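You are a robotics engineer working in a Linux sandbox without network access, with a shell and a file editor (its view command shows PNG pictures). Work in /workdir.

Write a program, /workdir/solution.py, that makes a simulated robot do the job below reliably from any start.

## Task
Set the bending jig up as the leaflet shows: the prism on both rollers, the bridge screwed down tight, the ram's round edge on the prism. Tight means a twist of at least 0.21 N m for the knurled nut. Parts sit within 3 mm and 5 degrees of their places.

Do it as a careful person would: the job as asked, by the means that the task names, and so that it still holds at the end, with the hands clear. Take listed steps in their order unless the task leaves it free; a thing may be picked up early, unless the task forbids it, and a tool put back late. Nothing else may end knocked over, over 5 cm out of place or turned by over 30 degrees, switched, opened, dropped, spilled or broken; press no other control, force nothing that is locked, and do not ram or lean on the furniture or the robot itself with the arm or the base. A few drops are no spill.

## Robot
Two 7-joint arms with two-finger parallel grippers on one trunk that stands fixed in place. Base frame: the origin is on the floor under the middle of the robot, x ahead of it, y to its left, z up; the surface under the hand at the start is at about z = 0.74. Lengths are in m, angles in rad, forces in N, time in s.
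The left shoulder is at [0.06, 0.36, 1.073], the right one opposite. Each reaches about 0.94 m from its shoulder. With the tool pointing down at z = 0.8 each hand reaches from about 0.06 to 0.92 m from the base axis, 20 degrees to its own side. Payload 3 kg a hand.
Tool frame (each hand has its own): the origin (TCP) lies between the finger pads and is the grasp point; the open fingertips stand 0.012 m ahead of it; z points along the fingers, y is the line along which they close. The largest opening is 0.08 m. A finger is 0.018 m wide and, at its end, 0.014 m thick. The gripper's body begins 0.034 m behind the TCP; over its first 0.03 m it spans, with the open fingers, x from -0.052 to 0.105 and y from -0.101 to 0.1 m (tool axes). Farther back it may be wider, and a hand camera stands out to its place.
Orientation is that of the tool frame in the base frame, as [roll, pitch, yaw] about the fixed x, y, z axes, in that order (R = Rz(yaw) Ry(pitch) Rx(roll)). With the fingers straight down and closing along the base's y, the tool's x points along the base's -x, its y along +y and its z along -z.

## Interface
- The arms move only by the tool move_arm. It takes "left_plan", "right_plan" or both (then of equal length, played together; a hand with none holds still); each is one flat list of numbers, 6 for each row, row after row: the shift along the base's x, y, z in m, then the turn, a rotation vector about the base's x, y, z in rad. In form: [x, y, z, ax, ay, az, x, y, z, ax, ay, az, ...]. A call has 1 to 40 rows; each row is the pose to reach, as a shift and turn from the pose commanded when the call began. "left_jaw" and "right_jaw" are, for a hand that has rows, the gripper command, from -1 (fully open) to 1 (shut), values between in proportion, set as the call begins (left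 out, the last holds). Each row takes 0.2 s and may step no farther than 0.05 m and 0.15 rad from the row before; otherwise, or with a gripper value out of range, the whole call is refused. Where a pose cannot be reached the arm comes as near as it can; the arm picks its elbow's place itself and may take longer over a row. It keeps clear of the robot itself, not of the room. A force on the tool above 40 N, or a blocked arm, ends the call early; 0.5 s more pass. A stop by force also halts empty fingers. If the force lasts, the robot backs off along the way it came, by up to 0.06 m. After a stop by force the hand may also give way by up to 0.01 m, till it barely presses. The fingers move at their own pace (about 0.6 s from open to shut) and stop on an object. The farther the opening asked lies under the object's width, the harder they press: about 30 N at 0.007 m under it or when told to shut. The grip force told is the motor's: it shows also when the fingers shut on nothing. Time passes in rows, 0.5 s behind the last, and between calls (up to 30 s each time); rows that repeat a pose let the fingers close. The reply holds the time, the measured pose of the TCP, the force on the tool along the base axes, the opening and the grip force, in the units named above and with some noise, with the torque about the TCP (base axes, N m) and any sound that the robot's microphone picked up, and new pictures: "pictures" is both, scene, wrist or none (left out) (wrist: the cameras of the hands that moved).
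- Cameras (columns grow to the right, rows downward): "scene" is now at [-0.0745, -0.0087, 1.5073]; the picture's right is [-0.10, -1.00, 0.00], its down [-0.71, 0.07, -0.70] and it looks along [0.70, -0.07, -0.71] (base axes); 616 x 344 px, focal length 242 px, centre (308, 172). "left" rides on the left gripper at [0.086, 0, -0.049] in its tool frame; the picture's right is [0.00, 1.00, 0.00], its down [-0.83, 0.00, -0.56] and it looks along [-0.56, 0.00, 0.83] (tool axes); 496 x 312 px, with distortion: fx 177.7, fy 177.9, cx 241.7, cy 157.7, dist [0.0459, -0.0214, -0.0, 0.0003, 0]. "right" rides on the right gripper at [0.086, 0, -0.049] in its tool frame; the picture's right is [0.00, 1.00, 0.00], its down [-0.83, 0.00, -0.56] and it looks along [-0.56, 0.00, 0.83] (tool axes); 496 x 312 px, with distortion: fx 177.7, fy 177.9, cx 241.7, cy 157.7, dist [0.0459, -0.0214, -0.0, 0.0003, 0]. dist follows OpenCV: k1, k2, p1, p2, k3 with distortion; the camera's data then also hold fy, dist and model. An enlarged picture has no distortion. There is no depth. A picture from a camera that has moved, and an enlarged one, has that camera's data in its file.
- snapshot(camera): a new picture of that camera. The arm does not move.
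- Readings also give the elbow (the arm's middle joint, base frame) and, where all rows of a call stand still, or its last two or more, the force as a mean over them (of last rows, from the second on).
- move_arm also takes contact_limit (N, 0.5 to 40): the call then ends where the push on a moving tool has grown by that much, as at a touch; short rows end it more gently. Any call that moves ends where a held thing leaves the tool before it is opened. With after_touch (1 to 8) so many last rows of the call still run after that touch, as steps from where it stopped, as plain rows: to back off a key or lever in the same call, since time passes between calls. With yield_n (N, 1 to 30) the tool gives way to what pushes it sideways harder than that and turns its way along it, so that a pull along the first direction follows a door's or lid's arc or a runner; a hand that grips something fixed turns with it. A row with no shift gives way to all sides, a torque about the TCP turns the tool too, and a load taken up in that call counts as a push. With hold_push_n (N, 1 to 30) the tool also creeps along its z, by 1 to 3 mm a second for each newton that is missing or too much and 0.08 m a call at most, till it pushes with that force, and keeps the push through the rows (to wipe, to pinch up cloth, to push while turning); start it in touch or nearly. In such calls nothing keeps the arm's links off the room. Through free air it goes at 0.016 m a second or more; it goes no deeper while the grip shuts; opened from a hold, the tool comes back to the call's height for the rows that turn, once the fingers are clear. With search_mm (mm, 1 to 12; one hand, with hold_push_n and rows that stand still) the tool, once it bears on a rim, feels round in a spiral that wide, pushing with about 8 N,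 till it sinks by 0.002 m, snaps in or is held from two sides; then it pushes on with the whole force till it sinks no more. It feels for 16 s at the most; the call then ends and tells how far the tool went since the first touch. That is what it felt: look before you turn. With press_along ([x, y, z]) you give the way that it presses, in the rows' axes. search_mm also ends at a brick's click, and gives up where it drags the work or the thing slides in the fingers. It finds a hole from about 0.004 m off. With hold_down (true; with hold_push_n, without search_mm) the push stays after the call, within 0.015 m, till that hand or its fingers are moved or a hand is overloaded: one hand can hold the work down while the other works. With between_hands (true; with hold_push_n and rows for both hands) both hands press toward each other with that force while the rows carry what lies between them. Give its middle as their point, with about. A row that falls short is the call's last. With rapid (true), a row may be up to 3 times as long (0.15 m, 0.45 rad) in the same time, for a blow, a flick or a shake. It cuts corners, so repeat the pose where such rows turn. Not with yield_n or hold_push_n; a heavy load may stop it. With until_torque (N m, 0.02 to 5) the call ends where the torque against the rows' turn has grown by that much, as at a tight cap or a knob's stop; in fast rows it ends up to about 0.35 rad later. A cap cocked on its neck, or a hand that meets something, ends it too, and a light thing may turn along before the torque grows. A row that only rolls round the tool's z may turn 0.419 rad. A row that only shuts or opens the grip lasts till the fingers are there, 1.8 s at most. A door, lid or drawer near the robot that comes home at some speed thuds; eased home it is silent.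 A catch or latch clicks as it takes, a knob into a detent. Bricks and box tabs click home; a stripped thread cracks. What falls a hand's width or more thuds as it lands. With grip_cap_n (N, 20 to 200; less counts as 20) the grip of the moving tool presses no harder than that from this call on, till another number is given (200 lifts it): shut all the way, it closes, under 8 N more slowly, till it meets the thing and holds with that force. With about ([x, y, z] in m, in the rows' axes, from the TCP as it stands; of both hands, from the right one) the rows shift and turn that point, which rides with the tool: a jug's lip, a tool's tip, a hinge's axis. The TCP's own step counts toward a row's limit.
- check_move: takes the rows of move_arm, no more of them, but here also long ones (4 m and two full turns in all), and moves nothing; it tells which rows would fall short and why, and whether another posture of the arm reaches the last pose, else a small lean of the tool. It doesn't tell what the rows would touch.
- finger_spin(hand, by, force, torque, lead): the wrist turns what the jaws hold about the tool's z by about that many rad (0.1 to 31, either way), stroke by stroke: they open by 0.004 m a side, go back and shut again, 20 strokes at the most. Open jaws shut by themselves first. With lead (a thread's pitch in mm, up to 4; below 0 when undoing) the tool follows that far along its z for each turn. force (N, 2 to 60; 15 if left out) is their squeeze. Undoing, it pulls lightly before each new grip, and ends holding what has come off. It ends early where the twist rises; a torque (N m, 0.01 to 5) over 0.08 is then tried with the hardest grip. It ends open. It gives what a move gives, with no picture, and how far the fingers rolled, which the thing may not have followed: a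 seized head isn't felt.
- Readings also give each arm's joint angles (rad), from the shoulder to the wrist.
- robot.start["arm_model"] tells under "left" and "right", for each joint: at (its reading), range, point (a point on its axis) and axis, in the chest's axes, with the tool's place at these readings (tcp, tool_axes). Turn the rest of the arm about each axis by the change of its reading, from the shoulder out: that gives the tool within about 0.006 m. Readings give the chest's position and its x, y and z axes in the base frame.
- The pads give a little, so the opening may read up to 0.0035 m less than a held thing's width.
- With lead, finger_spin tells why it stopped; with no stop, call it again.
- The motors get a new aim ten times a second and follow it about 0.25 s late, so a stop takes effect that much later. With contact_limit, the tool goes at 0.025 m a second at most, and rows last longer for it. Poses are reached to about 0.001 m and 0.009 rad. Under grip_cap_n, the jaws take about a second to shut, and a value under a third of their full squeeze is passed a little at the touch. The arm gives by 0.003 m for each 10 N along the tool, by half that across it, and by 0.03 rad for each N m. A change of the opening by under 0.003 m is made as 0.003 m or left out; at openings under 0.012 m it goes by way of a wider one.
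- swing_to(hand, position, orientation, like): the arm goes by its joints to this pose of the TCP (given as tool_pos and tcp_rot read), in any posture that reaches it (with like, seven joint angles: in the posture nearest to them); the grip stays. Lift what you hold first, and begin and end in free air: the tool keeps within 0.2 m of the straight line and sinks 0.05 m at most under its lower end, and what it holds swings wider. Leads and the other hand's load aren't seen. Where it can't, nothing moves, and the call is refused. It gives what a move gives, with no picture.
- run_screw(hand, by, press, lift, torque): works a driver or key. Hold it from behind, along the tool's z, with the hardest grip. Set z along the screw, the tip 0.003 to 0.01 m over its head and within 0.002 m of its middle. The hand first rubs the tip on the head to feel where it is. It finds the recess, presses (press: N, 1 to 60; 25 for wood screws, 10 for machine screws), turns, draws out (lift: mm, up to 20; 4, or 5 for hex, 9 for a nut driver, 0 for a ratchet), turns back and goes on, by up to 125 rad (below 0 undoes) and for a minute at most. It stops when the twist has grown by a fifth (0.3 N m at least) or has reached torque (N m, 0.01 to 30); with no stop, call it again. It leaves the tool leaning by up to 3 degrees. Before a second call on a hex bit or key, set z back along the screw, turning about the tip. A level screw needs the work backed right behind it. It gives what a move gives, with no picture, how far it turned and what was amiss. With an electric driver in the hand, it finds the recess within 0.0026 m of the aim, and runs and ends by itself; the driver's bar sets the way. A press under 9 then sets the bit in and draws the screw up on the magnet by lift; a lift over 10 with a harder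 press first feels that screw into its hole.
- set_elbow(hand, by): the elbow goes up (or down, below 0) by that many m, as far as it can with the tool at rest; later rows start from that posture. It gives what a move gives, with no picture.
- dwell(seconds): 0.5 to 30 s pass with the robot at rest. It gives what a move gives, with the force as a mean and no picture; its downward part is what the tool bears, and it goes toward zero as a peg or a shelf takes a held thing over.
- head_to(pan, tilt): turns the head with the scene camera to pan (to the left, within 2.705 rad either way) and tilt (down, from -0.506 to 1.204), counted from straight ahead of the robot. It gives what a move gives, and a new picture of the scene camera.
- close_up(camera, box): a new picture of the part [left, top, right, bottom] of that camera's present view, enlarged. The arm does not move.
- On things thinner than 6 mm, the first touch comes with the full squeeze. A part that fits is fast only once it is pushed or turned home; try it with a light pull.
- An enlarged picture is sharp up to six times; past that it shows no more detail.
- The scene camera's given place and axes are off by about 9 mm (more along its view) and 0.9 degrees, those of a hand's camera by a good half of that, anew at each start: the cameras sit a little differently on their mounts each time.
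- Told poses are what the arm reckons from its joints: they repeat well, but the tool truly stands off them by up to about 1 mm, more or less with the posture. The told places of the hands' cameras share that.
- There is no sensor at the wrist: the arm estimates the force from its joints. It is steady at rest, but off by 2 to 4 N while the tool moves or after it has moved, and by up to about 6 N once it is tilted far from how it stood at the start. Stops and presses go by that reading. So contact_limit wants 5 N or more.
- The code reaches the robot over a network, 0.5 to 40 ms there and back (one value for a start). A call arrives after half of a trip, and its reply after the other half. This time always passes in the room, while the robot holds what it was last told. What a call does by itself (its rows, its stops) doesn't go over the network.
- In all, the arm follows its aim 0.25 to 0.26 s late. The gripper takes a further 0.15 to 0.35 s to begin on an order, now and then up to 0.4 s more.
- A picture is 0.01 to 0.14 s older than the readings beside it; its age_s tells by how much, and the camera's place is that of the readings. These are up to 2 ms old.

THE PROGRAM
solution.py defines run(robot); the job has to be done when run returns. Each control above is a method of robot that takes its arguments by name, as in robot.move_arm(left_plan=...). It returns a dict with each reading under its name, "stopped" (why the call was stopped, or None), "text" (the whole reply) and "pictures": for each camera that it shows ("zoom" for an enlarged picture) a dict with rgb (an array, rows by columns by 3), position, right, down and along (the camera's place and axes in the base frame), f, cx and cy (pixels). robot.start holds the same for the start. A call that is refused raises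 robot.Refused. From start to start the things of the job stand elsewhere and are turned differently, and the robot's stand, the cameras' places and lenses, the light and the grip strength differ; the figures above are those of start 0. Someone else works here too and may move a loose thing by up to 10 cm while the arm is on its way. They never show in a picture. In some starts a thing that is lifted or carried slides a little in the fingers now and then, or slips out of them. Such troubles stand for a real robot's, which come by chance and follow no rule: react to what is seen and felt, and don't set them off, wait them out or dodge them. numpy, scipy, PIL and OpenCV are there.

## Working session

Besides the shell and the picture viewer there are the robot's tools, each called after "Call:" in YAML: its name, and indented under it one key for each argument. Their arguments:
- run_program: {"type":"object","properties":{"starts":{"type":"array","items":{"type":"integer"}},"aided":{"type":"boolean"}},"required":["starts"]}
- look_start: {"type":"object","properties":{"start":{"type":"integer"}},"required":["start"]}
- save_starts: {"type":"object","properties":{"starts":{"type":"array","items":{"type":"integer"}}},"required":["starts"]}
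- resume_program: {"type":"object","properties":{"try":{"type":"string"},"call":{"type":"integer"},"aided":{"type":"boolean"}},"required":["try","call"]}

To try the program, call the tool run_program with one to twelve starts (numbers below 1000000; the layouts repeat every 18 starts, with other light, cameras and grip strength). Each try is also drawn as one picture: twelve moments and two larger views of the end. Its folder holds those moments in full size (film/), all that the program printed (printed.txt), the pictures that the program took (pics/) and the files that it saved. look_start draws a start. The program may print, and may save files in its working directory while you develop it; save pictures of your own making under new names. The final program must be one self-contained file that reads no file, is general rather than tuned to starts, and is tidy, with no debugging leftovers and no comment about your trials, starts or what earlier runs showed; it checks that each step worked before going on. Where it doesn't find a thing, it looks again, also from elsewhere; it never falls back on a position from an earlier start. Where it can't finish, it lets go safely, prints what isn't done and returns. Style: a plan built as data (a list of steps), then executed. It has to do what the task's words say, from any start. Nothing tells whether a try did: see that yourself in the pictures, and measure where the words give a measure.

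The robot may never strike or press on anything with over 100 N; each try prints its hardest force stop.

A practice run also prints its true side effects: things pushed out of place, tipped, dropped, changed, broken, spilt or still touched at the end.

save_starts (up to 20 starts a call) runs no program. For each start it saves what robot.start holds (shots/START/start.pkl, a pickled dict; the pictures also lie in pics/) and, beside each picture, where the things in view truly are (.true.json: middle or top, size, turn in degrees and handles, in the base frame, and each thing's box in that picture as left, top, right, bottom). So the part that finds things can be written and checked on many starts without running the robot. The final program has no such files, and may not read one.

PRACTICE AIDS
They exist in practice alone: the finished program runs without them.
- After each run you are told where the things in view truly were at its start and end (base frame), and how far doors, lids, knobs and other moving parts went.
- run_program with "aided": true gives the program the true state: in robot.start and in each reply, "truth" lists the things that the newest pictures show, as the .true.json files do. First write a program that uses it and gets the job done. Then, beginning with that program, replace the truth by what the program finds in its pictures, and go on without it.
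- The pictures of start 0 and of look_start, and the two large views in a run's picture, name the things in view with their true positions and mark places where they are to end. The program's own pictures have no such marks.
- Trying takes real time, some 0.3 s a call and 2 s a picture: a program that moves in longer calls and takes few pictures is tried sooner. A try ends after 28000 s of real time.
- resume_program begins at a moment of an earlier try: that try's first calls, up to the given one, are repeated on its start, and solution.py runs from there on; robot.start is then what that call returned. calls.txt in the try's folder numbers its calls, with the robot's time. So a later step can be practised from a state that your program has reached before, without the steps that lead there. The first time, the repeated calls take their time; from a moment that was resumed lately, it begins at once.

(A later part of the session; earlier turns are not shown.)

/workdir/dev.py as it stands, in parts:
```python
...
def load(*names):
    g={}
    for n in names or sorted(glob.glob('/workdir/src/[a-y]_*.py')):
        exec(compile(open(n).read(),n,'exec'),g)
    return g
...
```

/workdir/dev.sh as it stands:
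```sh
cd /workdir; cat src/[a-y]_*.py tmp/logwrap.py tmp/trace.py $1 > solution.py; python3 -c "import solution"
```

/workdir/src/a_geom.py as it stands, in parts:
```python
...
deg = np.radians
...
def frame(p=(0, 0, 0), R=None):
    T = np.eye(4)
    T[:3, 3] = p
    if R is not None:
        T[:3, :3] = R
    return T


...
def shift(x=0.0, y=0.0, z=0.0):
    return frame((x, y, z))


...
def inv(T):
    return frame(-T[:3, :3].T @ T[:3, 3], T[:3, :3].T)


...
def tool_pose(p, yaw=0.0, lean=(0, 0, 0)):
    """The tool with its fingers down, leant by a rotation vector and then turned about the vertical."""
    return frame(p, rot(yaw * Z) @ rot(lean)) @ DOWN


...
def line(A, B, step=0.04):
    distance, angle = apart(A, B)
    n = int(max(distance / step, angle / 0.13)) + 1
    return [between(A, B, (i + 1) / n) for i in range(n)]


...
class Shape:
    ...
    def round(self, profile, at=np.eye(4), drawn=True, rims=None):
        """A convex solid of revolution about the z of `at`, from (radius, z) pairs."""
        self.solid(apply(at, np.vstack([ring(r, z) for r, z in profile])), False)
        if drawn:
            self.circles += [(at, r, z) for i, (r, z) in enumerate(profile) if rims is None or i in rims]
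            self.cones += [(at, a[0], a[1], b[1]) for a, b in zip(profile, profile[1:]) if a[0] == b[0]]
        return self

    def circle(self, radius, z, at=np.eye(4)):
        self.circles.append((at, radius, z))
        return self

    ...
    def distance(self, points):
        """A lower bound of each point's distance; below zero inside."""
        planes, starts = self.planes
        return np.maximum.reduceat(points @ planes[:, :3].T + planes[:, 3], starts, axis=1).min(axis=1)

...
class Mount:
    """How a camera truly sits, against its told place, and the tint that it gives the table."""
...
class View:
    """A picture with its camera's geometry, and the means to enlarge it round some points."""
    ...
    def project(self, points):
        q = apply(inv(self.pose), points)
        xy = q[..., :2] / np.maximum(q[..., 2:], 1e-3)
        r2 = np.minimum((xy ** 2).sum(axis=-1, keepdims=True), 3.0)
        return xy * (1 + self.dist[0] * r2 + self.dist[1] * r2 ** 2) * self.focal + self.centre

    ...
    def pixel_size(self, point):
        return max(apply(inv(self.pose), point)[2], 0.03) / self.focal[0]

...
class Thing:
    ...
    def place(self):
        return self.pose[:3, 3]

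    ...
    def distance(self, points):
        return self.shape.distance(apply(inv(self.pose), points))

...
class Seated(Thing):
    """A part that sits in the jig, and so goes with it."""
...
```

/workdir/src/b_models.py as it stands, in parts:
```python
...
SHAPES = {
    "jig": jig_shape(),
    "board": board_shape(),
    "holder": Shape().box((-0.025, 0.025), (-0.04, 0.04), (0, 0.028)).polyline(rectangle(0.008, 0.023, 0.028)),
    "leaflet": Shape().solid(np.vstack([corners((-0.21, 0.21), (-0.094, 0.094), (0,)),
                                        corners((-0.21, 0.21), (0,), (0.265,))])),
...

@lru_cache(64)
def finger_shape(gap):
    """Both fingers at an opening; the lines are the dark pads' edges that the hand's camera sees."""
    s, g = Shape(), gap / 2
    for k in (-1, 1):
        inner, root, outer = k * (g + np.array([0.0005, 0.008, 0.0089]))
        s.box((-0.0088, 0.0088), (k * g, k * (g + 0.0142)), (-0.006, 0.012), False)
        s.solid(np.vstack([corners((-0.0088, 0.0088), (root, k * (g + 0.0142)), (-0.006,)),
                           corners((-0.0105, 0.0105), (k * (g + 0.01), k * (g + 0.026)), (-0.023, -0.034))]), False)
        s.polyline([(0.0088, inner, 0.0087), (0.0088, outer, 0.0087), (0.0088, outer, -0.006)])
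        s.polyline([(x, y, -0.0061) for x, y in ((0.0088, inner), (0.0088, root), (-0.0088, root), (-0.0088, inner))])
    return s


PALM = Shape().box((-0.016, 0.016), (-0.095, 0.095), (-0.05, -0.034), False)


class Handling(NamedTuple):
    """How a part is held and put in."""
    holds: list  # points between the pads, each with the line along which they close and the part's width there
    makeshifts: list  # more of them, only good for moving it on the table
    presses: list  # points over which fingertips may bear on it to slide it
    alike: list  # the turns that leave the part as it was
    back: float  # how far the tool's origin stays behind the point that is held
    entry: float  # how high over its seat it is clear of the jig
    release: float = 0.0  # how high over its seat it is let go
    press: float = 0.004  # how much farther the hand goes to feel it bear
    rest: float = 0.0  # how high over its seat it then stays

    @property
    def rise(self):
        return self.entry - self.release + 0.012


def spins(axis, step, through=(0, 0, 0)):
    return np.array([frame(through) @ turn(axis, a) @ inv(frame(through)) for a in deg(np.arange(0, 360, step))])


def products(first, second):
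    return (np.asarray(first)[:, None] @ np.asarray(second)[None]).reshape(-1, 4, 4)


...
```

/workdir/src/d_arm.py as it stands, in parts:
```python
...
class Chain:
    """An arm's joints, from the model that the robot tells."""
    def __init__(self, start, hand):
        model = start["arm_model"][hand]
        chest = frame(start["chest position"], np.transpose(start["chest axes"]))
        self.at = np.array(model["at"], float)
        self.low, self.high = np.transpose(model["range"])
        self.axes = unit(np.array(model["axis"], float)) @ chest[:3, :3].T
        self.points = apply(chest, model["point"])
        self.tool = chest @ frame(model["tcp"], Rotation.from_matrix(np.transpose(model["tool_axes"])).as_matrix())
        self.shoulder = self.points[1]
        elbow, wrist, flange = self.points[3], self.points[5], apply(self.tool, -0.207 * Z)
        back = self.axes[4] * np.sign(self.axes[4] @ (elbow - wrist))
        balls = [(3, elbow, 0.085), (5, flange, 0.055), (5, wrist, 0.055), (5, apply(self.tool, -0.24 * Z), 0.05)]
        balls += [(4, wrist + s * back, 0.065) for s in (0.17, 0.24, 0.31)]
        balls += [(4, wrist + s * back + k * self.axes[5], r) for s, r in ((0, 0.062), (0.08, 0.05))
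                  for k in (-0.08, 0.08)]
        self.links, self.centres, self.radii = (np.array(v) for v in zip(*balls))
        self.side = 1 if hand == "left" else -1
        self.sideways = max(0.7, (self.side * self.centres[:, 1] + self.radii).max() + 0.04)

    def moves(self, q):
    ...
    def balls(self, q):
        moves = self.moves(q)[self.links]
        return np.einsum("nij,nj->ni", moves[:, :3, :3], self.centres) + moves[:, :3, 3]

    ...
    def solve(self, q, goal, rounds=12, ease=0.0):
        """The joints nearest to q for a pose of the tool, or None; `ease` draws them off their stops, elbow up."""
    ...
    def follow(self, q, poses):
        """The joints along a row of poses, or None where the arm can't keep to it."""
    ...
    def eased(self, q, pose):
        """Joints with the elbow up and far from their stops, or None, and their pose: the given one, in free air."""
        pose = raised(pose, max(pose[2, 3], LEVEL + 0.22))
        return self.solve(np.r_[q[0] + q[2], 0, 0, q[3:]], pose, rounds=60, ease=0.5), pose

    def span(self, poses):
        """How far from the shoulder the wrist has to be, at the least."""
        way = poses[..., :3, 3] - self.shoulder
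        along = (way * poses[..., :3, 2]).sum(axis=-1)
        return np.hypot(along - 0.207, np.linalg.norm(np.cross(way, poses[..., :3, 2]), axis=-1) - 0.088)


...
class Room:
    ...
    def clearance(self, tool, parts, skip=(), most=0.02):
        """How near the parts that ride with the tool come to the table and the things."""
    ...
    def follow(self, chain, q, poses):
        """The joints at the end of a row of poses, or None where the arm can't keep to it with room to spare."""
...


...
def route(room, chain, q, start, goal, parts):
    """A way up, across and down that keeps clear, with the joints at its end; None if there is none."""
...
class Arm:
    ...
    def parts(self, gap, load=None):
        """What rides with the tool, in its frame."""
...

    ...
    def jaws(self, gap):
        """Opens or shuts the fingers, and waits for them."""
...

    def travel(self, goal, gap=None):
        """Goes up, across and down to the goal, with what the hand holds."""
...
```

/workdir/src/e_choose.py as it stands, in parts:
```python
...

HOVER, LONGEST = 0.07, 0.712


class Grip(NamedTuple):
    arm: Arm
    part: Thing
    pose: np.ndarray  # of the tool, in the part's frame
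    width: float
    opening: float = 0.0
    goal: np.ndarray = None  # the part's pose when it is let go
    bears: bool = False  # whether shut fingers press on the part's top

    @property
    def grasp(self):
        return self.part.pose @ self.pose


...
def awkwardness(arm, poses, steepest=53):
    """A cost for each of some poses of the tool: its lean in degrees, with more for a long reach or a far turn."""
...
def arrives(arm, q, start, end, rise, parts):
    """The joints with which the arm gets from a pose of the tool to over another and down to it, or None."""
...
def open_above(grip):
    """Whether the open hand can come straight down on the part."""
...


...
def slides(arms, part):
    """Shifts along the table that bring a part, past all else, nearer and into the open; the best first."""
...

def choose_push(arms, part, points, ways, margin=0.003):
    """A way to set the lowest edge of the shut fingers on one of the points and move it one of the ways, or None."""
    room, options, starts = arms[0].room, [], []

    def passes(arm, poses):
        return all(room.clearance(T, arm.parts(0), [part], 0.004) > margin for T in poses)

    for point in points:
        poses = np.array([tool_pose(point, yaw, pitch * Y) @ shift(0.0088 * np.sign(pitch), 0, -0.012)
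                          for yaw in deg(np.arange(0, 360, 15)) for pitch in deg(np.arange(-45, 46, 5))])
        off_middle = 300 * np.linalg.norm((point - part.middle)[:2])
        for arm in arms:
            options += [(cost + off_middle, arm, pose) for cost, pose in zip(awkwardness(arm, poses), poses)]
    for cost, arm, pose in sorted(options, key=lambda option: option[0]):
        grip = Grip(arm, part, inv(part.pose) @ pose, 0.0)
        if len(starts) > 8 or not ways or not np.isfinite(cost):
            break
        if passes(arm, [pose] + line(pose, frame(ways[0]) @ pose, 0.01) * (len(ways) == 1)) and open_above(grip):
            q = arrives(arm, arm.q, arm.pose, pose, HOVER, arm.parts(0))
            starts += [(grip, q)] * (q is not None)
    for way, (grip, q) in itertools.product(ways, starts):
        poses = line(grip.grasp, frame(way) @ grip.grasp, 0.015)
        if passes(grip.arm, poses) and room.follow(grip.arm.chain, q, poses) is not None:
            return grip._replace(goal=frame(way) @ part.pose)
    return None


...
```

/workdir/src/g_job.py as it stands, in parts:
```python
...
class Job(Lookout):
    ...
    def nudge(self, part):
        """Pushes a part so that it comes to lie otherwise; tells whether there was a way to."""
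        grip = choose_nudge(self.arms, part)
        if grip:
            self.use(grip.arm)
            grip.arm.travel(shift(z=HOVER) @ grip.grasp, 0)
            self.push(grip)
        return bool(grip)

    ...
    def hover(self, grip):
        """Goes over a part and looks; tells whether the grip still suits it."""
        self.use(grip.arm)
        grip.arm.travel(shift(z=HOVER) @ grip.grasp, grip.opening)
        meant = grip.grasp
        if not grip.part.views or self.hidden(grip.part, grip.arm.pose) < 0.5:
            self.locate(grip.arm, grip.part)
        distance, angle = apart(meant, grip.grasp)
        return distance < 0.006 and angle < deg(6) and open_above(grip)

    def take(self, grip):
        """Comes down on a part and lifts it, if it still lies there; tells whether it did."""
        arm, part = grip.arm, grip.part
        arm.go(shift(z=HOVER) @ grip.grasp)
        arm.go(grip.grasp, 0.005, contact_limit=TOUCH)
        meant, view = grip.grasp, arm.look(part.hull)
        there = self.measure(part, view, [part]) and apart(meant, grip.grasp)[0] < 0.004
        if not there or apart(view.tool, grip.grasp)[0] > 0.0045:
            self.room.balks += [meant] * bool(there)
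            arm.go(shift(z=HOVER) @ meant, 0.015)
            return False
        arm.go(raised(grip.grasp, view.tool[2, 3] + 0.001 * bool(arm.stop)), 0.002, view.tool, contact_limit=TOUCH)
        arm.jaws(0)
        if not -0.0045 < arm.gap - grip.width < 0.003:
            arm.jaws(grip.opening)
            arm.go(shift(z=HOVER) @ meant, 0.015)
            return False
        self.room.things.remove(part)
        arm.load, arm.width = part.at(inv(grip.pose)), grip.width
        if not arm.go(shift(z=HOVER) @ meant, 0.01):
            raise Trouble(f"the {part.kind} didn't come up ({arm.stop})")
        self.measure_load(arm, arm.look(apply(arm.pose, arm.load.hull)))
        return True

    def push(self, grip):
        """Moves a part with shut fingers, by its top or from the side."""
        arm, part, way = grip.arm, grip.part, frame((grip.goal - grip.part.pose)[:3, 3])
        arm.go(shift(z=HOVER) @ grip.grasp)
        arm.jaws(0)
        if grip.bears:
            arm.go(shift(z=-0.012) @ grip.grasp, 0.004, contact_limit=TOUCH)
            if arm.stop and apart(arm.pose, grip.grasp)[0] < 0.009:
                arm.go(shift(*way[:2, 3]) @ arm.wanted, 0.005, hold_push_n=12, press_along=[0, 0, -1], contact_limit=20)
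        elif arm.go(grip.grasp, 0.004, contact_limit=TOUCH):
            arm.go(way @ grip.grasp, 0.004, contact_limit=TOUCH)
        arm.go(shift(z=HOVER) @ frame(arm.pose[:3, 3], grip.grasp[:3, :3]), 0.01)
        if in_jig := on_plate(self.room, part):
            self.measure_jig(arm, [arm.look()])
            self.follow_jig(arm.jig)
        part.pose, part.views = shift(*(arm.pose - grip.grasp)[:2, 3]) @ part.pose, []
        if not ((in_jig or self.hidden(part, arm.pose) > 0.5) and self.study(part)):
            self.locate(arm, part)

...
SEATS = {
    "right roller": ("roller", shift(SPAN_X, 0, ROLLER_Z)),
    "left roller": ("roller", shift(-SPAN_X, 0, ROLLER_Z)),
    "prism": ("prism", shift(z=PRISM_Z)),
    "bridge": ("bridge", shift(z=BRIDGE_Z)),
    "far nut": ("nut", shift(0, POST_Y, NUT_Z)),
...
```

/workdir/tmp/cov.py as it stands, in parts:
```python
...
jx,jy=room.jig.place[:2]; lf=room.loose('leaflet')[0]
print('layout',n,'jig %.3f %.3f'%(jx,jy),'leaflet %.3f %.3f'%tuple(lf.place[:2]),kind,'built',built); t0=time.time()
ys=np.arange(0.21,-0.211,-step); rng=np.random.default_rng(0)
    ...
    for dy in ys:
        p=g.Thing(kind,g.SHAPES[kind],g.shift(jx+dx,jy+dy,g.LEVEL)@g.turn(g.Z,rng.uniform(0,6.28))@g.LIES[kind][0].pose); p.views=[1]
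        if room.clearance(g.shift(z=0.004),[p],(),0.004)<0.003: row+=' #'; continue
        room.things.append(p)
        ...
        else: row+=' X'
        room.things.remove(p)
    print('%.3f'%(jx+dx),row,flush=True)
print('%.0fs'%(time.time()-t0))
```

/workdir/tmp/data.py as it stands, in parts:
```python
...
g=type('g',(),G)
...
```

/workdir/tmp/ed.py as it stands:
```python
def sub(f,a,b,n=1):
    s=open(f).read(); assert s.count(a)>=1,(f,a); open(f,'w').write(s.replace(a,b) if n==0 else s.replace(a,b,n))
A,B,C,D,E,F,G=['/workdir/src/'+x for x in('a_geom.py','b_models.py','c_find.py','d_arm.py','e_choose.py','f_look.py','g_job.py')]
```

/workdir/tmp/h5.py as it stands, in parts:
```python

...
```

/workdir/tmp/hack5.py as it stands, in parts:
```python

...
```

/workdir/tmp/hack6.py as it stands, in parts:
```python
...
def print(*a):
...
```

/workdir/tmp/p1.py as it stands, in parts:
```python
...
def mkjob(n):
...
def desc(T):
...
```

```bash
cd /workdir/tmp && python3 - <<'EOF'
from ed import *
sub(E,'''def choose_push(arms, part, points, ways, margin=0.003):
    """A way to set the lowest edge of the shut fingers on one of the points and move it one of the ways, or None."""
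    room, options, starts = arms[0].room, [], []

    def passes(arm, poses):
        return all(room.clearance(T, arm.parts(0), [part], 0.004) > margin for T in poses)

    for point in points:
        poses = np.array([tool_pose(point, yaw, pitch * Y) @ shift(0.0088 * np.sign(pitch), 0, -0.012)
                          for yaw in deg(np.arange(0, 360, 15)) for pitch in deg(np.arange(-45, 46, 5))])
        off_middle = 300 * np.linalg.norm((point - part.middle)[:2])
        for arm in arms:
            options += [(cost + off_middle, arm, pose) for cost, pose in zip(awkwardness(arm, poses), poses)]
    for cost, arm, pose in sorted(options, key=lambda option: option[0]):
        grip = Grip(arm, part, inv(part.pose) @ pose, 0.0)
        if len(starts) > 8 or not ways or not np.isfinite(cost):
            break
        if passes(arm, [pose] + line(pose, frame(ways[0]) @ pose, 0.01) * (len(ways) == 1)) and open_above(grip):
            q = arrives(arm, arm.q, arm.pose, pose, HOVER, arm.parts(0))
            starts += [(grip, q)] * (q is not None)
    for way, (grip, q) in itertools.product(ways, starts):
        poses = line(grip.grasp, frame(way) @ grip.grasp, 0.015)
        if passes(grip.arm, poses) and room.follow(grip.arm.chain, q, poses) is not None:
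            return grip._replace(goal=frame(way) @ part.pose)
    return None
''','''@lru_cache
def push_poses(gap, rolls):
    """Poses of the tool with the lowest edge of its fingers on the origin."""
    leans = [tool_pose((0, 0, 0), 0, deg([roll, pitch, 0])) for roll in rolls for pitch in np.arange(-45, 46, 5)]
    backs = [shift(*np.sign(T[2, :2].round(3)) * (0.0088, gap / 2 + 0.01), -0.012) for T in leans]
    return products(spins(Z, 15), np.array(leans) @ backs)


def choose_push(arms, part, points, ways, margin=0.003):
    """A way to set a fingertip on one of the points and move it one of the ways, or None.

    Where the shut hand doesn't get there, one finger of the open hand may.
    """
    room = arms[0].room

    def passes(grip, way):
        poses, hand = [grip.grasp] + line(grip.grasp, frame(way) @ grip.grasp, 0.01), grip.arm.parts(grip.opening)
        return all(room.clearance(T, hand, [part], 0.004) > margin for T in poses)

    for gap, rolls in ((0, (0,)), (0.08, (-5, 5, -10, 10, -15, 15, -20, 20)), (0, (-10, 10, -20, 20)))[:3 * bool(ways)]:
        options, starts = [], []
        for point, arm in itertools.product(points, arms):
            poses = frame(point) @ push_poses(gap, rolls)
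            costs = awkwardness(arm, poses) + 300 * np.linalg.norm((point - part.middle)[:2])
            options += [(cost, arm, pose) for cost, pose in zip(costs, poses) if np.isfinite(cost)]
        for _, arm, pose in sorted(options, key=lambda option: option[0]):
            grip = Grip(arm, part, inv(part.pose) @ pose, 0.0, gap)
            if passes(grip, ways[0] * (len(ways) == 1)) and open_above(grip):
                q = arrives(arm, arm.q, arm.pose, pose, HOVER, arm.parts(gap))
                starts += [(grip, q)] * (q is not None)
            if len(starts) > 8:
                break
        for way, (grip, q) in itertools.product(ways, starts):
            if passes(grip, way) and room.follow(grip.arm.chain, q, line(grip.grasp, frame(way) @ grip.grasp, 0.015)) is not None:
                return grip._replace(goal=frame(way) @ part.pose)
    return None
''')
EOF
(OMP_NUM_THREADS=1 timeout 550 python3 cov.py 15 nut 0 > c1.txt & OMP_NUM_THREADS=1 timeout 550 python3 cov.py 5 nut 0 > c2.txt; wait); paste c1.txt c2.txt
```

```text
layout 15 jig 0.708 -0.010 leaflet 0.985 0.078 nut built 0	layout 5 jig 0.758 -0.010 leaflet 1.048 -0.021 nut built 0
0.938  # # # # # # # # # # # # X X o	0.988  # # # # # # # # # # # # # # #
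0.918  # # # # # # # # # # # # o . .	0.968  # # # # # # # # # # # # # # #
0.898  # # # # # # # # # # # # s . .	0.948  # # # # # # # # # # # # # o o
0.878  . . # # # # # # # # # # . . .	0.928  s # # # # X X X X X X o o . .
0.858  # . . . . o X X X # # # . . .	0.908  . . . . o X X X X X s . . . .
0.838  # . . . . o X X X o . . . . .	0.888  # # # # . o X X X o . . . . .
0.818  # # . . . s o o o s . . . . .	0.868  # # # # . s X X o s s . . . .
0.798  # # . . . . s o . . . . . . .	0.848  # # # # . X o X o o s . . . .
91s	86s
```

```bash
cd /workdir/tmp && cat > rs.py <<'EOF'
from p1 import *
from scipy.optimize import minimize
n=int(sys.argv[1]); built=int(sys.argv[2])
job=mkjob(n); room,arms=job.room,job.arms
room.things=[t for t in room.things if t.kind in('jig','leaflet','board','holder')]+[g.Seated(k,room.jig,s) for k,s in list(g.SEATS.values())[:built]]
jx,jy=room.jig.place[:2]; rng=np.random.default_rng(0)
def pose(v,pt,gap):
    T=g.tool_pose((0,0,0),v[0],(v[1],v[2],0)); return g.frame(pt)@T@g.shift(*np.sign(T[2,:2].round(3))*(0.0088,gap/2+0.01),-0.012)
for dx,dy in ((0.11,0.0),(0.13,0.0),(0.15,0.0),(0.13,0.03),(0.15,0.03),(0.13,-0.03),(0.15,-0.03)):
    pt=np.array([jx+dx,jy+dy,g.LEVEL+0.017]); out=[]
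    for gap in (0,0.08):
        best=[]
        for arm in arms:
            def f(v):
                T=pose(v,pt,gap); s=arm.chain.span(T)
                return -min(room.clearance(T,arm.parts(gap),(),0.02),0.712-s+0.003)
            V=np.c_[rng.uniform(-3.2,3.2,6000),rng.uniform(-.5,.5,6000),rng.uniform(-1.2,1.2,6000)]
            V=[v for v in V if arm.chain.span(pose(v,pt,gap))<0.715][:700]
            F=[f(v) for v in V]
            for k in np.argsort(F)[:3]:
                r=minimize(f,V[k],method='Nelder-Mead',options=dict(maxfev=70,initial_simplex=V[k]+np.vstack([np.zeros(3),0.08*np.eye(3)]))); best.append((r.fun,arm.hand[0],np.degrees(r.x).round()))
        b=min(best,key=lambda b:b[0]); out.append('gap %.2f: %.1f mm %s %s'%(gap,-b[0]*1000,b[1],b[2]))
    print(dx,dy,*out,flush=True)
EOF
(OMP_NUM_THREADS=1 timeout 550 python3 rs.py 15 0 > c1.txt & OMP_NUM_THREADS=1 timeout 550 python3 rs.py 5 0 > c2.txt; wait); cat c1.txt; echo; cat c2.txt
```

```text
0.11 0.0 gap 0.00: 9.6 mm r [ -3.  29. -17.] gap 0.08: 11.9 mm r [ -7.  -0. -11.]
0.13 0.0 gap 0.00: 6.6 mm r [-41.  24.  -7.] gap 0.08: 7.8 mm l [-16. -41. -28.]
0.15 0.0 gap 0.00: 6.0 mm r [-36.  31. -14.] gap 0.08: 3.8 mm l [-21.  15. -33.]
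0.13 0.03 gap 0.00: 8.5 mm l [-153.   31.   17.] gap 0.08: 15.2 mm l [-155.   -2.   19.]
0.15 0.03 gap 0.00: 9.0 mm l [-164.   28.   32.] gap 0.08: 8.3 mm l [-15.  14. -28.]
0.13 -0.03 gap 0.00: 5.3 mm r [-15.  34.  -6.] gap 0.08: 7.6 mm r [ 14.  29. -17.]
0.15 -0.03 gap 0.00: 2.9 mm r [-40.  25. -23.] gap 0.08: 3.4 mm r [ 14. -21. -34.]

0.11 0.0 gap 0.00: -2.0 mm r [-109.   -0.   57.] gap 0.08: 2.6 mm r [-99.  -6.  49.]
0.13 0.0 gap 0.00: -9.6 mm r [-122.   -9.   71.] gap 0.08: -0.7 mm r [-104.   -4.   56.]Traceback (most recent call last):
  File "/workdir/tmp/rs.py", line 22, in <module>
    b=min(best,key=lambda b:b[0]); out.append('gap %.2f: %.1f mm %s %s'%(gap,-b[0]*1000,b[1],b[2]))
ValueError: min() iterable argument is empty
```

```bash
cd /workdir/tmp && python3 - <<'EOF'
from ed import *
sub(E,'''    leans = [tool_pose((0, 0, 0), 0, deg([roll, pitch, 0])) for roll in rolls for pitch in np.arange(-45, 46, 5)]
''','''    rolls, pitches = np.union1d(rolls, np.negative(rolls)), np.arange(-45, 46, 5)
    leans = [tool_pose((0, 0, 0), 0, deg([roll, pitch, 0])) for roll in rolls for pitch in pitches]
''')
sub(E,'''    Where the shut hand doesn't get there, one finger of the open hand may.
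''','''    Where the shut hand doesn't get there, one finger of the open hand may, or the hand rolled to one side.
''')
sub(E,'''    for gap, rolls in ((0, (0,)), (0.08, (-5, 5, -10, 10, -15, 15, -20, 20)), (0, (-10, 10, -20, 20)))[:3 * bool(ways)]:
''','''    for gap, rolls in PUSHING_HANDS if ways else ():
''')
sub(E,'''            if passes(grip, way) and room.follow(grip.arm.chain, q, line(grip.grasp, frame(way) @ grip.grasp, 0.015)) is not None:
''','''            poses = line(grip.grasp, frame(way) @ grip.grasp, 0.015)
            if passes(grip, way) and room.follow(grip.arm.chain, q, poses) is not None:
''')
sub(E,'''HOVER, LONGEST = 0.07, 0.712
''','''HOVER, LONGEST = 0.07, 0.712
PUSHING_HANDS = (0, (0,)), (0.08, (4, 10, 16)), (0, (10, 20, 25, 30)), (0.08, (22, 28))  # openings, and rolls in degrees
''')
sub(G,'''            grip.arm.travel(shift(z=HOVER) @ grip.grasp, 0)
''','''            grip.arm.travel(shift(z=HOVER) @ grip.grasp, grip.opening)
''')
sub(G,'''        """Moves a part with shut fingers, by its top or from the side."""''','''        """Moves a part with a fingertip, by its top or from the side."""''')
sub(G,'''        arm.jaws(0)
        if grip.bears:''','''        arm.jaws(grip.opening)
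        if grip.bears:''')
sub(E,'''# whether shut fingers press''','''# whether the fingertips press''')
s=open('cov.py').read().replace("p.views=[1]\n","p.views=[1]; t1=time.time()\n").replace("        room.things.remove(p)\n","        room.things.remove(p); worst=max(worst,time.time()-t1)\n").replace("t0=time.time()","t0=time.time(); worst=0").replace("print('%.0fs'%(time.time()-t0))","print('%.0fs worst %.0f'%(time.time()-t0,worst))"); open('cov.py','w').write(s)
EOF
(OMP_NUM_THREADS=1 timeout 550 python3 cov.py 15 nut 0 > c1.txt & OMP_NUM_THREADS=1 timeout 550 python3 cov.py 15 nut 4 > c2.txt; wait); paste c1.txt c2.txt
```

```text
layout 15 jig 0.708 -0.010 leaflet 0.985 0.078 nut built 0	layout 15 jig 0.708 -0.010 leaflet 0.985 0.078 nut built 4
0.938  # # # # # # # # # # # # X X o	0.938  # # # # # # # # # # # # X X o
0.918  # # # # # # # # # # # # o . .	0.918  # # # # # # # # # # # # o . .
0.898  # # # # # # # # # # # # s . .	0.898  # # # # # # # # # # # # s . .
0.878  . . # # # # # # # # # # . . .	0.878  . . # # # # # # # # # # . . .
0.858  # . . . . o X X X # # # . . .	0.858  # . . . . o X X X # # # . . .
0.838  # . . . . o X X o o . . . . .	0.838  # . . . s o X X X o . . . . .
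0.818  # # . . . s o o o s . . . . .	0.818  # # . . . o o X X o . . . . .
0.798  # # . . . . s o . . . . . . .	0.798  # # . . . . o X X o . . . . .
92s worst 11	227s worst 44
```

```bash
cd /workdir/tmp && cat > w5.py <<'EOF'
from p1 import *
np.set_printoptions(precision=3,suppress=True,linewidth=200)
job=mkjob(15); room,arms=job.room,job.arms
room.things=[t for t in room.things if t.kind in('jig','leaflet','board','holder')]
p=g.Thing('nut',g.SHAPES['nut'],g.shift(0.838,0.02,g.LEVEL)); room.things.append(p)
ways=g.slides(arms,p); print(np.array(ways)[:,:2].T)
pt=p.middle*[1,1,0]+[0,0,g.LEVEL+0.017]
for gap,rolls in g.PUSHING_HANDS:
  for arm in arms:
    P=g.frame(pt)@g.push_poses(gap,rolls); c=g.awkwardness(arm,P); P=P[np.isfinite(c)]
    ok=[T for T in P if room.clearance(T,arm.parts(gap),[p],0.004)>0.003]
    ok2=[T for T in ok if g.open_above(g.Grip(arm,p,g.inv(p.pose)@T,0.0,gap))]
    ok3=[T for T in ok2 if g.arrives(arm,arm.q,arm.pose,T,g.HOVER,arm.parts(gap)) is not None]
    print(gap,rolls,arm.hand,len(P),len(ok),len(ok2),len(ok3),[desc(T) for T in ok2][:12])
EOF
OMP_NUM_THREADS=1 python3 w5.py
```

```text
[[-0.06  -0.065 -0.07  -0.055 -0.075 -0.049 -0.047 -0.036 -0.05  -0.034 -0.044 -0.045 -0.031 -0.041 -0.028 -0.04  -0.026 -0.039 -0.042 -0.035 -0.036 -0.023 -0.034 -0.043 -0.045 -0.03  -0.021 -0.035
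  -0.031 -0.018 -0.04  -0.025 -0.028 -0.035 -0.    -0.039 -0.028  0.     0.    -0.016 -0.026 -0.04   0.    -0.042  0.     0.    -0.035 -0.02  -0.     0.     0.    -0.013 -0.023 -0.026 -0.029 -0.043
   0.    -0.039 -0.021 -0.03  -0.03  -0.035  0.    -0.021 -0.01  -0.    -0.015 -0.     0.    -0.029 -0.    -0.018 -0.035 -0.    -0.025  0.    -0.008 -0.    -0.028 -0.     0.    -0.026 -0.016 -0.
  -0.02   0.    -0.    -0.013 -0.    -0.021  0.028  0.026  0.031  0.023  0.021  0.018  0.016 -0.     0.013  0.01  -0.015 -0.01   0.008 -0.     0.034]
 [ 0.104  0.113  0.121  0.095  0.13  -0.184 -0.174  0.135  0.087  0.126 -0.164  0.078  0.116 -0.155  0.106  0.069  0.097 -0.145  0.042  0.061 -0.135  0.087 -0.126  0.025 -0.078  0.052  0.077  0.035
  -0.116  0.068 -0.069  0.043 -0.106  0.02  -0.19   0.01   0.028  0.11   0.15   0.058 -0.097  0.     0.1   -0.042  0.12   0.14  -0.061  0.035 -0.18   0.13   0.09   0.048 -0.087  0.015  0.008 -0.025
   0.08  -0.01   0.021 -0.052  0.    -0.035  0.07  -0.077  0.039 -0.17   0.026 -0.16   0.06  -0.008 -0.15  -0.068 -0.02  -0.14  -0.043  0.05   0.029 -0.13  -0.028 -0.12   0.04  -0.015 -0.058 -0.11
  -0.035  0.03  -0.1   -0.048 -0.09  -0.021  0.106  0.097  0.116  0.087  0.077  0.068  0.058 -0.08   0.048  0.039 -0.026 -0.039  0.029 -0.07   0.126]]
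0 (0,) left 64 0 0 0 []
0 (0,) right 40 0 0 0 []
0.08 (4, 10, 16) left 432 15 15 0 ['15/16', '30/20', '180/30', '180/27', '180/25', '-165/22', '-165/20', '-165/25', '-150/20', '-15/25', '-15/20', '-15/27']
0.08 (4, 10, 16) right 264 0 0 0 []
0 (10, 20, 25, 30) left 794 18 1 0 ['180/27']
0 (10, 20, 25, 30) right 454 0 0 0 []
0.08 (22, 28) left 289 2 0 0 []
0.08 (22, 28) right 166 0 0 0 []
```

```bash
cd /workdir/tmp && cat >> w5.py <<'EOF'
arm=arms[0]; gap=0.08
P=g.frame(pt)@g.push_poses(0.08,(4,10,16)); P=P[np.isfinite(g.awkwardness(arm,P))]
for T in [T for T in P if room.clearance(T,arm.parts(gap),[p],0.004)>0.003]:
    over=g.shift(z=g.HOVER)@T
    way=g.route(room,arm.chain,arm.q,arm.pose,over,arm.parts(gap))
    q=arm.chain.solve(way[1] if way else arm.chain.eased(arm.q,over)[0] if arm.chain.eased(arm.q,over)[0] is not None else arm.q,T,rounds=60)
    if q is None: print(desc(T),bool(way),'noik',arm.chain.span(T)); continue
    b=arm.chain.balls(q); print(desc(T),bool(way),q.round(2),'span %.3f'%arm.chain.span(T),np.round(room.jig.distance(b)-arm.chain.radii,3)[[1,2,3,7,8,9,10]])
EOF
OMP_NUM_THREADS=1 python3 w5.py | tail -15
```

```text
15/16 True [ 0.38  1.31  0.03  0.76 -0.3   0.92  0.82] span 0.711 [0.039 0.048 0.076 0.002 0.092 0.065 0.135]
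30/20 True [ 0.41  1.25  0.03  0.87 -0.45  0.92  1.2 ] span 0.704 [ 0.034  0.047  0.07  -0.006  0.075  0.066  0.121]
180/30 True [ 0.4   1.26  0.04  0.88 -0.66  0.81 -2.31] span 0.702 [ 0.029  0.04   0.063 -0.013  0.072  0.049  0.127]
180/27 True [ 0.36  1.22  0.06  0.97 -0.61  0.69 -2.34] span 0.695 [ 0.029  0.05   0.064 -0.008  0.088  0.054  0.133]
180/25 True [ 0.32  1.21  0.09  1.03 -0.54  0.58 -2.4 ] span 0.689 [0.036 0.066 0.062 0.003 0.112 0.064 0.151]
-165/22 True [ 0.4   1.31  0.06  0.75 -0.5   0.97 -2.2 ] span 0.711 [ 0.036  0.049  0.072 -0.007  0.072  0.062  0.122]
-165/20 True [ 0.36  1.24  0.08  0.92 -0.48  0.8  -2.2 ] span 0.700 [ 0.034  0.048  0.07  -0.003  0.091  0.063  0.133]
-165/25 True [ 0.37  1.19  0.06  1.02 -0.59  0.69 -2.08] span 0.689 [ 0.027  0.05   0.062 -0.006  0.089  0.057  0.131]
-150/20 True [ 0.4   1.25  0.06  0.87 -0.49  0.92 -1.93] span 0.704 [ 0.034  0.047  0.07  -0.006  0.075  0.067  0.122]
-15/25 True [ 0.36  1.24  0.    0.99 -0.23  0.5   0.28] span 0.695 [ 0.046  0.072  0.074 -0.006  0.099  0.051  0.159]
-15/20 True [ 0.35  1.3   0.03  0.83 -0.2   0.67  0.23] span 0.707 [0.052 0.065 0.075 0.005 0.108 0.061 0.159]
-15/27 True [ 0.38  1.24 -0.01  0.97 -0.4   0.55  0.42] span 0.696 [ 0.036  0.062  0.064 -0.007  0.11   0.051  0.146]
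-15/22 True [ 0.37  1.31  0.02  0.81 -0.35  0.72  0.34] span 0.708 [ 0.038  0.054  0.072 -0.004  0.102  0.056  0.143]
-15/30 True [ 0.4   1.24 -0.01  0.94 -0.56  0.63  0.54] span 0.697 [ 0.029  0.048  0.063 -0.011  0.088  0.052  0.131]
-15/26 True [ 0.39  1.32  0.02  0.77 -0.48  0.8   0.43] span 0.710 [ 0.036  0.044  0.071 -0.014  0.081  0.051  0.128]
```

```bash
cd /workdir/tmp && cat > w6.py <<'EOF'
from rp import *
ims=[]
for n in (0,7,8,13):
    s=pickle.load(open('/workdir/shots/%d/start.pkl'%n,'rb')); v=g.View(s['pictures']['scene'],g.Mount()); im=cv2.resize(v.rgb,None,fx=2,fy=2,interpolation=cv2.INTER_CUBIC)
    for h in g.HANDS:
        ch=g.Chain(s,h); b=ch.balls(np.array(s[h+'_joint angles']))
        for i,(c,r) in enumerate(zip(b,ch.radii)):
            p=v.project(c)*2; col=(255,0,0) if i in(7,9) else (0,0,255) if i in(8,10) else (0,160,0)
            cv2.circle(im,(int(p[0]),int(p[1])),int(2*r/v.pixel_size(c)),col,2)
    ims.append(im)
cv2.imwrite('m.png',np.vstack([i[:420] for i in ims[:3]])[:,:,::-1])
EOF
OMP_NUM_THREADS=1 python3 w6.py && echo ok
```

```text
ok
```

View /workdir/tmp/m.png

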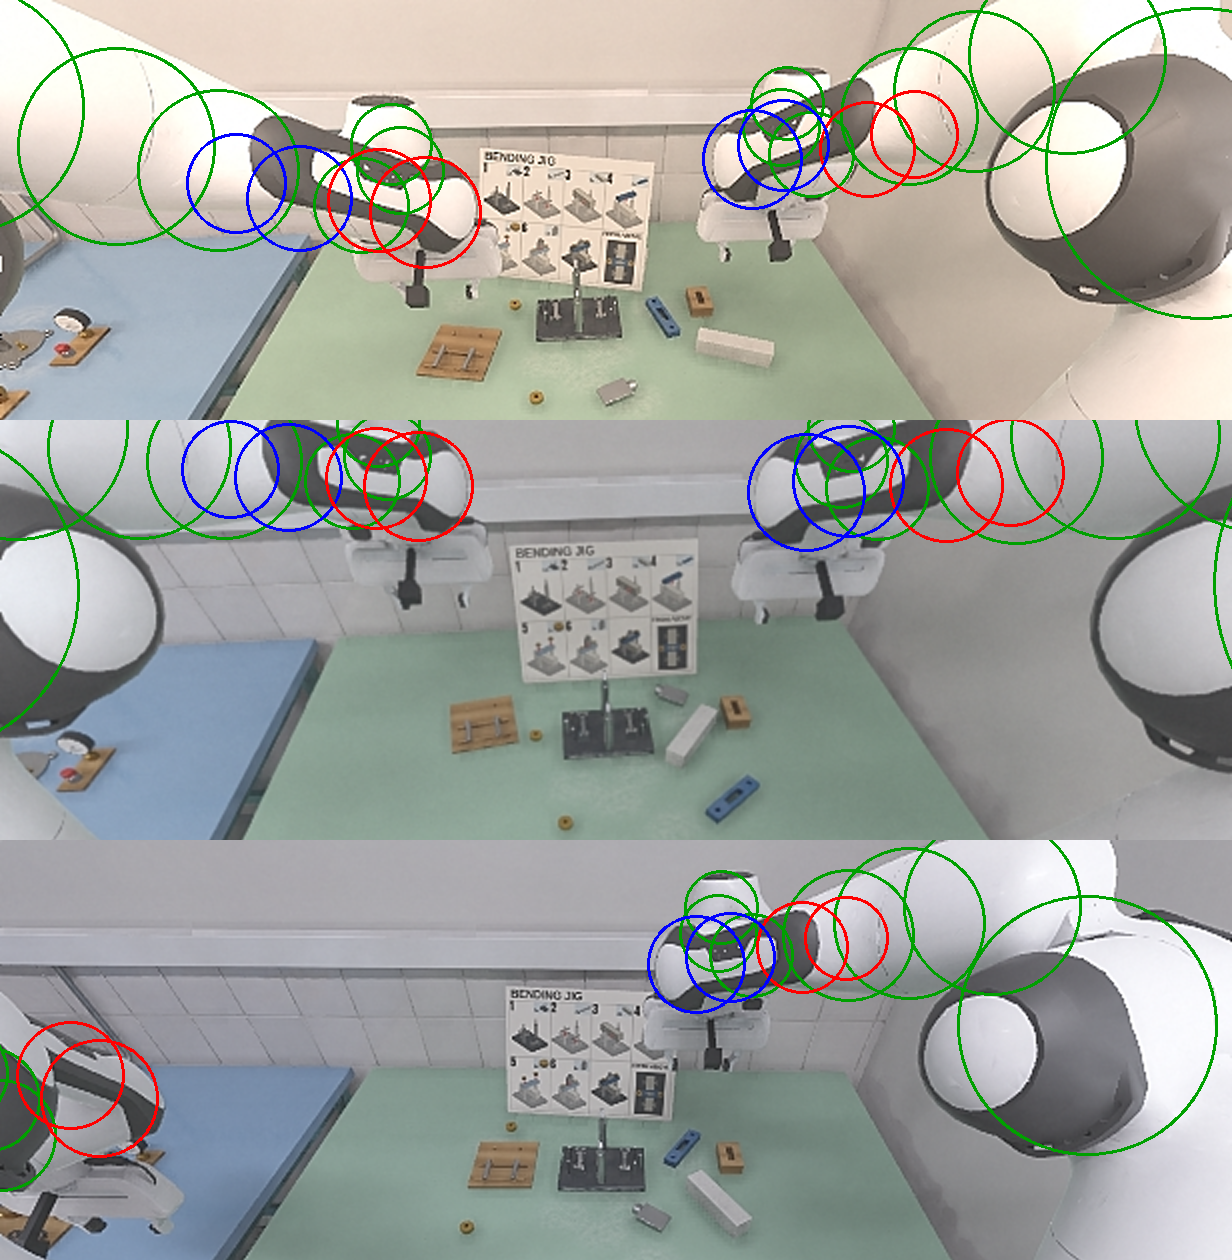

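```bash
cd /workdir/tmp && python3 - <<'EOF'
from ed import *
sub(D,'''        balls += [(4, wrist + s * back + k * self.axes[5], r) for s, r in ((0, 0.062), (0.08, 0.05))
                  for k in (-0.08, 0.08)]
        self.links, self.centres, self.radii = (np.array(v) for v in zip(*balls))
        self.side = 1 if hand == "left" else -1
''','''        balls += [(4, wrist + s * back + k * inward, 0.052) for s in (0, 0.08) for k in (-0.02, 0.045, 0.09)]
        self.links, self.centres, self.radii = (np.array(v) for v in zip(*balls))
''')
sub(D,'''        back = self.axes[4] * np.sign(self.axes[4] @ (elbow - wrist))
''','''        self.side = 1 if hand == "left" else -1
        back, inward = self.axes[4] * np.sign(self.axes[4] @ (elbow - wrist)), -self.side * self.axes[5]
''')
EOF
python3 - <<'EOF'
from data import *
for n in range(0,18,3):
    s=pickle.load(open('/workdir/shots/%d/start.pkl'%n,'rb')); print([(g.Chain(s,h).axes[5].round(2).tolist(),round(g.Chain(s,h).sideways,3)) for h in g.HANDS])
EOF
(OMP_NUM_THREADS=1 timeout 550 python3 cov.py 15 nut 0 > c1.txt & OMP_NUM_THREADS=1 timeout 550 python3 cov.py 14 nut 0 > c2.txt; wait); paste c1.txt c2.txt
```

```text
[([0.3, 0.95, -0.0], 0.7), ([-0.09, 1.0, 0.0], 0.7)]
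[([0.03, 1.0, 0.0], 0.7), ([-0.31, 0.95, 0.0], 0.7)]
[([0.41, 0.91, 0.0], 0.7), ([-0.16, 0.99, -0.0], 0.7)]
[([0.15, 0.99, 0.0], 0.7), ([-0.35, 0.94, -0.0], 0.7)]
[([0.15, 0.99, 0.0], 0.7), ([-0.26, 0.96, -0.0], 0.7)]
[([0.36, 0.93, -0.0], 0.7), ([-0.09, 1.0, 0.0], 0.7)]
layout 15 jig 0.708 -0.010 leaflet 0.985 0.078 nut built 0	layout 14 jig 0.708 0.040 leaflet 0.994 0.146 nut built 0
0.938  # # # # # # # # # # # # X X o	0.938  # # # # # # # # # # # # X o o
0.918  # # # # # # # # # # # # o . .	0.918  # # # # # # # # # # # # o . .
0.898  # # # # # # # # # # # # . . .	0.898  # # # # # # # # # # # o . . .
0.878  . . # # # # # # # # # # . . .	0.878  . . . . . # # # # # # . . . .
0.858  # . . . . o X X X # # # . . .	0.858  . . . . . s o X X s . . . . .
0.838  # . . . . o o X o o . . . . .	0.838  # # # . . o o o X s . . . . .
0.818  # # . . . s o o . s . . . . .	0.818  # # # . . . . o o . . . . . .
0.798  # # . . . . s o . . . . . . .	0.798  # # # . . . . o o . . . . . .
80s worst 8	91s worst 12
```

```bash
cd /workdir && cat tmp/r.sh && ls runs/045_start177/state* && sh tmp/r.sh 045_start177 040 1 2 && tail -25 solution.py
```

```text
# r.sh RUN STATE FIRST LAST [hack]
cd /workdir; sed "s/RUN/$1/; s/STATE/$2/; s/FIRST/$3/; s/LAST_/$4/" tmp/hack5.py > tmp/h5.py; sh dev.sh "tmp/h5.py $5"
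runs/045_start177/state_000.pkl
runs/045_start177/state_024.pkl
runs/045_start177/state_040.pkl
runs/045_start177/state_064.pkl
runs/045_start177/state_087.pkl
runs/045_start177/state_111.pkl
runs/045_start177/state_135.pkl
runs/045_start177/state_158.pkl
runs/045_start177/state_262.pkl
runs/045_start177/state_268.pkl
runs/045_start177/state_280.pkl
runs/045_start177/state_292.pkl
runs/045_start177/state_307.pkl
runs/045_start177/state_319.pkl
runs/045_start177/state_331.pkl
runs/045_start177/state_346.pkl
            try: pickle.dump([(t.kind,t.pose,t.seat) for t in job.room.things]+[[(x.camera.mount.pose,x.jig) for x in job.arms]],open('state_%03d.pkl'%SPY[0].n,'wb'))
            except Exception as e: print(e)
            try: return s.action(job,*a)
            except Exception as e:
                if not isinstance(e,Trouble): _log(traceback.format_exc())
                raise
        return f
    PLAN[_i]=_s._replace(action=_mk(_s))
_run=run
def run(robot):
    SPY[0]=Spy(robot)
    try: _run(SPY[0])
    except Exception: print(traceback.format_exc())

# resume: state file, first step
def _run(robot):
    d='/workdir/runs/045_start177'; st=pickle.load(open(d+'/start.pkl','rb'))
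    robot.start["arm_model"]=st["arm_model"]; robot.start["pictures"]=st["pictures"]
    job=Job(robot); S=pickle.load(open(d+'/state_040.pkl','rb')); room=job.room
    for k,p,seat in S[:-1]: room.things.append(Thing(k,SHAPES[k],p) if seat is None else Seated(k,room.things[0],seat))
    room.jig=room.things[0]
    for a,(m,j) in zip(job.arms,S[-1]): a.camera.mount.pose=m; a.jig=j
    v=job.overview(); calibrate([v],room.jig,[]); room.area=table_top(v)
    for step in PLAN[1:2]:
        if not job.attempt(step): print('FAILED',step.name); break
```

Call:
resume_program:
  try: "runs/045_start177"
  call: 40
  aided: true

```text
start 177: the program ran to its end; ended at 171 s after 18 calls; force stops 0; side effects: none; picture: runs/046_start177/film.png
truly, at the start (base frame, m): support roller middle [0.717, 0.264, 0.761], turned -76.0 degrees; support roller middle [0.732, 0.205, 0.761], turned -76.0 degrees; concrete prism middle [0.543, -0.241, 0.76], turned -88.0 degrees; blue bridge middle [0.572, -0.057, 0.749], turned 17.0 degrees; loading ram middle [0.744, -0.391, 0.75], turned -13.0 degrees; knurled nut middle [0.811, -0.046, 0.747], turned 163.0 degrees; knurled nut middle [0.507, 0.163, 0.747], turned 148.0 degrees; wooden holder middle [0.743, -0.3, 0.754], turned -90.0 degrees; bending jig base middle [0.708, -0.01, 0.81], turned -90.0 degrees; parts board middle [0.759, 0.243, 0.75], turned -76.0 degrees
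truly, at the end (base frame, m): support roller middle [0.717, 0.264, 0.761], turned -76.0 degrees; support roller middle [0.732, 0.205, 0.761], turned -76.0 degrees; concrete prism middle [0.543, -0.241, 0.76], turned -88.0 degrees; blue bridge middle [0.572, -0.057, 0.749], turned 17.0 degrees; loading ram middle [0.744, -0.391, 0.75], turned -13.0 degrees; knurled nut middle [0.778, 0.122, 0.747], turned 164.0 degrees; knurled nut middle [0.507, 0.163, 0.747], turned 148.0 degrees; parts board middle [0.759, 0.243, 0.75], turned -76.0 degrees; leaflet middle [0.983, 0.078, 0.873], turned -95.0 degrees; bending jig base middle [0.708, -0.01, 0.81], turned -90.0 degrees
```

```bash
cd /workdir && cut -c1-220 runs/046_start177/trace.txt; sh tmp/r.sh 045_start177 262 8 9
```

```text
   2  116 calibrate [0.86] mount [1.4, -0.5, 2.5, -0.0, 0.4, 0.3] jig jig [707.8, -10.9, 810.0] yaw -90 tilt 0 err [-0.2, -0.9, 0.0] tilt 0 
   2  116 ===== bring the parts within reach
   2  116 choose_grip left [730.9, 204.7, 769.3] yaw 14 lean 0 > [707.8, -60.9, 788.3] yaw -0 lean 0 op 30  
   2  116 choose_grip left [716.3, 264.2, 769.3] yaw 14 lean 0 > [707.8, -60.9, 788.3] yaw -0 lean 0 op 30  
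   2  116 choose_grip left [730.9, 204.7, 769.3] yaw 14 lean 0 > [707.9, 39.1, 788.3] yaw -0 lean 0 op 30  
   2  116 choose_grip left [716.3, 264.2, 769.3] yaw 14 lean 0 > [707.9, 39.1, 788.3] yaw -0 lean 0 op 30  
   2  116 choose_grip right [543.5, -272.3, 768.0] yaw 92 lean 0 > [707.8, -41.9, 812.5] yaw 90 lean 0 op 60  
   2  116 choose_grip right [577.0, -68.7, 756.0] yaw 106 lean 0 > [695.8, -10.8, 860.3] yaw -0 lean 0 op 52  
   2  116 choose_grip left [506.9, 163.5, 755.0] yaw -30 lean 0 > [755.8, -10.9, 885.5] yaw -30 lean 0 op 48  
   2  116 choose_grip NONE 
   2  116 study > 
   5  125  measure True [0.98] nut [829.1, 37.7, 747.5] yaw 0 tilt 0 err [0.1, 0.7, 0.5] tilt 0 
   8  136  measure True [0.98, 0.97] nut [829.2, 37.7, 747.5] yaw 0 tilt 0 err [0.2, 0.7, 0.5] tilt 0 
   8  136 study done (cpu 13)
   8  136 choose_grip left [506.9, 163.5, 755.0] yaw -30 lean 0 > [756.4, -9.1, 885.5] yaw -30 lean 0 op 48  
   8  136 choose_grip NONE 
   8  136 choose_grip NONE 
   8  136 choose_push left [846.6, 83.7, 774.3] yaw -15 lean 16 by [-0.05   0.087  0.   ] 
  11  148  measure True [0.98] nut [829.6, 37.3, 747.5] yaw 0 tilt 0 err [0.6, 0.3, 0.5] tilt 0 
  11  148 hover True 
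  11  148 push > 
   [14 t=161] STOP stopped in row 21 (left hand): the force on the tool changed by as much as was asked; the 
  14  161  move False {'contact_limit': 8.0} rows 21 at [848.3, 82.9, 772.7] yaw -15 lean 15 short 10.4 mm 0.00 F [ 0.4 -0.9  1.2] T [ 0.   -0.03 -0.01] q [ 0.5   1.33 -0.3   0.8   0.25  0.79  0.04] 
  15  166  move True {'hold_push_n': 12, 'press_along': [0, 0, -1], 'contact_limit': 20} rows 21 at [799.3, 167.4, 771.5] yaw -15 lean 16 short 4.0 mm 0.02 F [ 3.3 -2.5 10.3] T [-0.6  -0.01 -0.07] q [ 0.47  1.   -0.25  1
  16  168  move False {} rows 8 at [797.1, 170.2, 833.2] yaw -16 lean 15 short 9.0 mm 0.02 F [-0.8 -1.2 -1.2] T [-0.01 -0.3  -0.17] q [ 0.51  0.88 -0.3   1.48  0.25  0.57 -0.12] 
  18  168  measure True [0.99] nut [779.0, 122.4, 747.5] yaw 0 tilt 0 err [1.0, 0.4, 0.5] tilt 0 
  18  168 push done 
  18  168 choose_grip left [506.9, 163.5, 755.0] yaw -30 lean 0 > [756.4, -9.1, 885.5] yaw -30 lean 0 op 48  
  18  168 choose_grip left [779.0, 122.3, 755.0] yaw -15 lean 0 > [756.4, -9.1, 885.5] yaw -30 lean 0 op 38  
  18  168 choose_grip left [506.9, 163.5, 755.0] yaw -30 lean 0 > [660.4, -9.1, 885.5] yaw -30 lean 0 op 48  
  18  168 choose_grip left [779.0, 122.3, 755.0] yaw -15 lean 0 > [660.4, -9.1, 885.5] yaw -30 lean 0 op 38  
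  18  168 choose_grip right [767.0, -397.8, 755.3] yaw 167 lean 1 > [708.4, -12.6, 889.1] yaw -90 lean 85 op 64  
```

Call:
resume_program:
  try: "runs/045_start177"
  call: 262
  aided: true

```text
start 177: the program ran to its end; ended at 556 s after 43 calls; force stops 0; side effects: none; picture: runs/047_start177/film.png
truly, at the start (base frame, m): support roller middle [0.717, 0.264, 0.761], turned -76.0 degrees; support roller middle [0.732, 0.205, 0.761], turned -76.0 degrees; concrete prism middle [0.543, -0.241, 0.76], turned -88.0 degrees; blue bridge middle [0.572, -0.057, 0.749], turned 17.0 degrees; loading ram middle [0.744, -0.391, 0.75], turned -13.0 degrees; knurled nut middle [0.811, -0.046, 0.747], turned 163.0 degrees; knurled nut middle [0.507, 0.163, 0.747], turned 148.0 degrees; wooden holder middle [0.743, -0.3, 0.754], turned -90.0 degrees; bending jig base middle [0.708, -0.01, 0.81], turned -90.0 degrees; parts board middle [0.759, 0.243, 0.75], turned -76.0 degrees
truly, at the end (base frame, m): support roller middle [0.709, -0.06, 0.78], turned -90.0 degrees; support roller middle [0.709, 0.04, 0.78], turned -90.0 degrees; concrete prism middle [0.708, -0.01, 0.805], turned -90.0 degrees; blue bridge middle [0.708, -0.01, 0.854], turned 90.0 degrees; loading ram middle [0.744, -0.391, 0.75], turned -13.0 degrees; knurled nut middle [0.66, -0.01, 0.878], turned -76.0 degrees; knurled nut middle [0.756, -0.01, 0.87], turned 126.0 degrees; bending jig base middle [0.708, -0.01, 0.81], turned -90.0 degrees; parts board middle [0.759, 0.244, 0.75], turned -76.0 degrees; leaflet middle [0.983, 0.078, 0.873], turned -95.0 degrees; wooden holder middle [0.743, -0.3, 0.754], turned -90.0 degrees
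```

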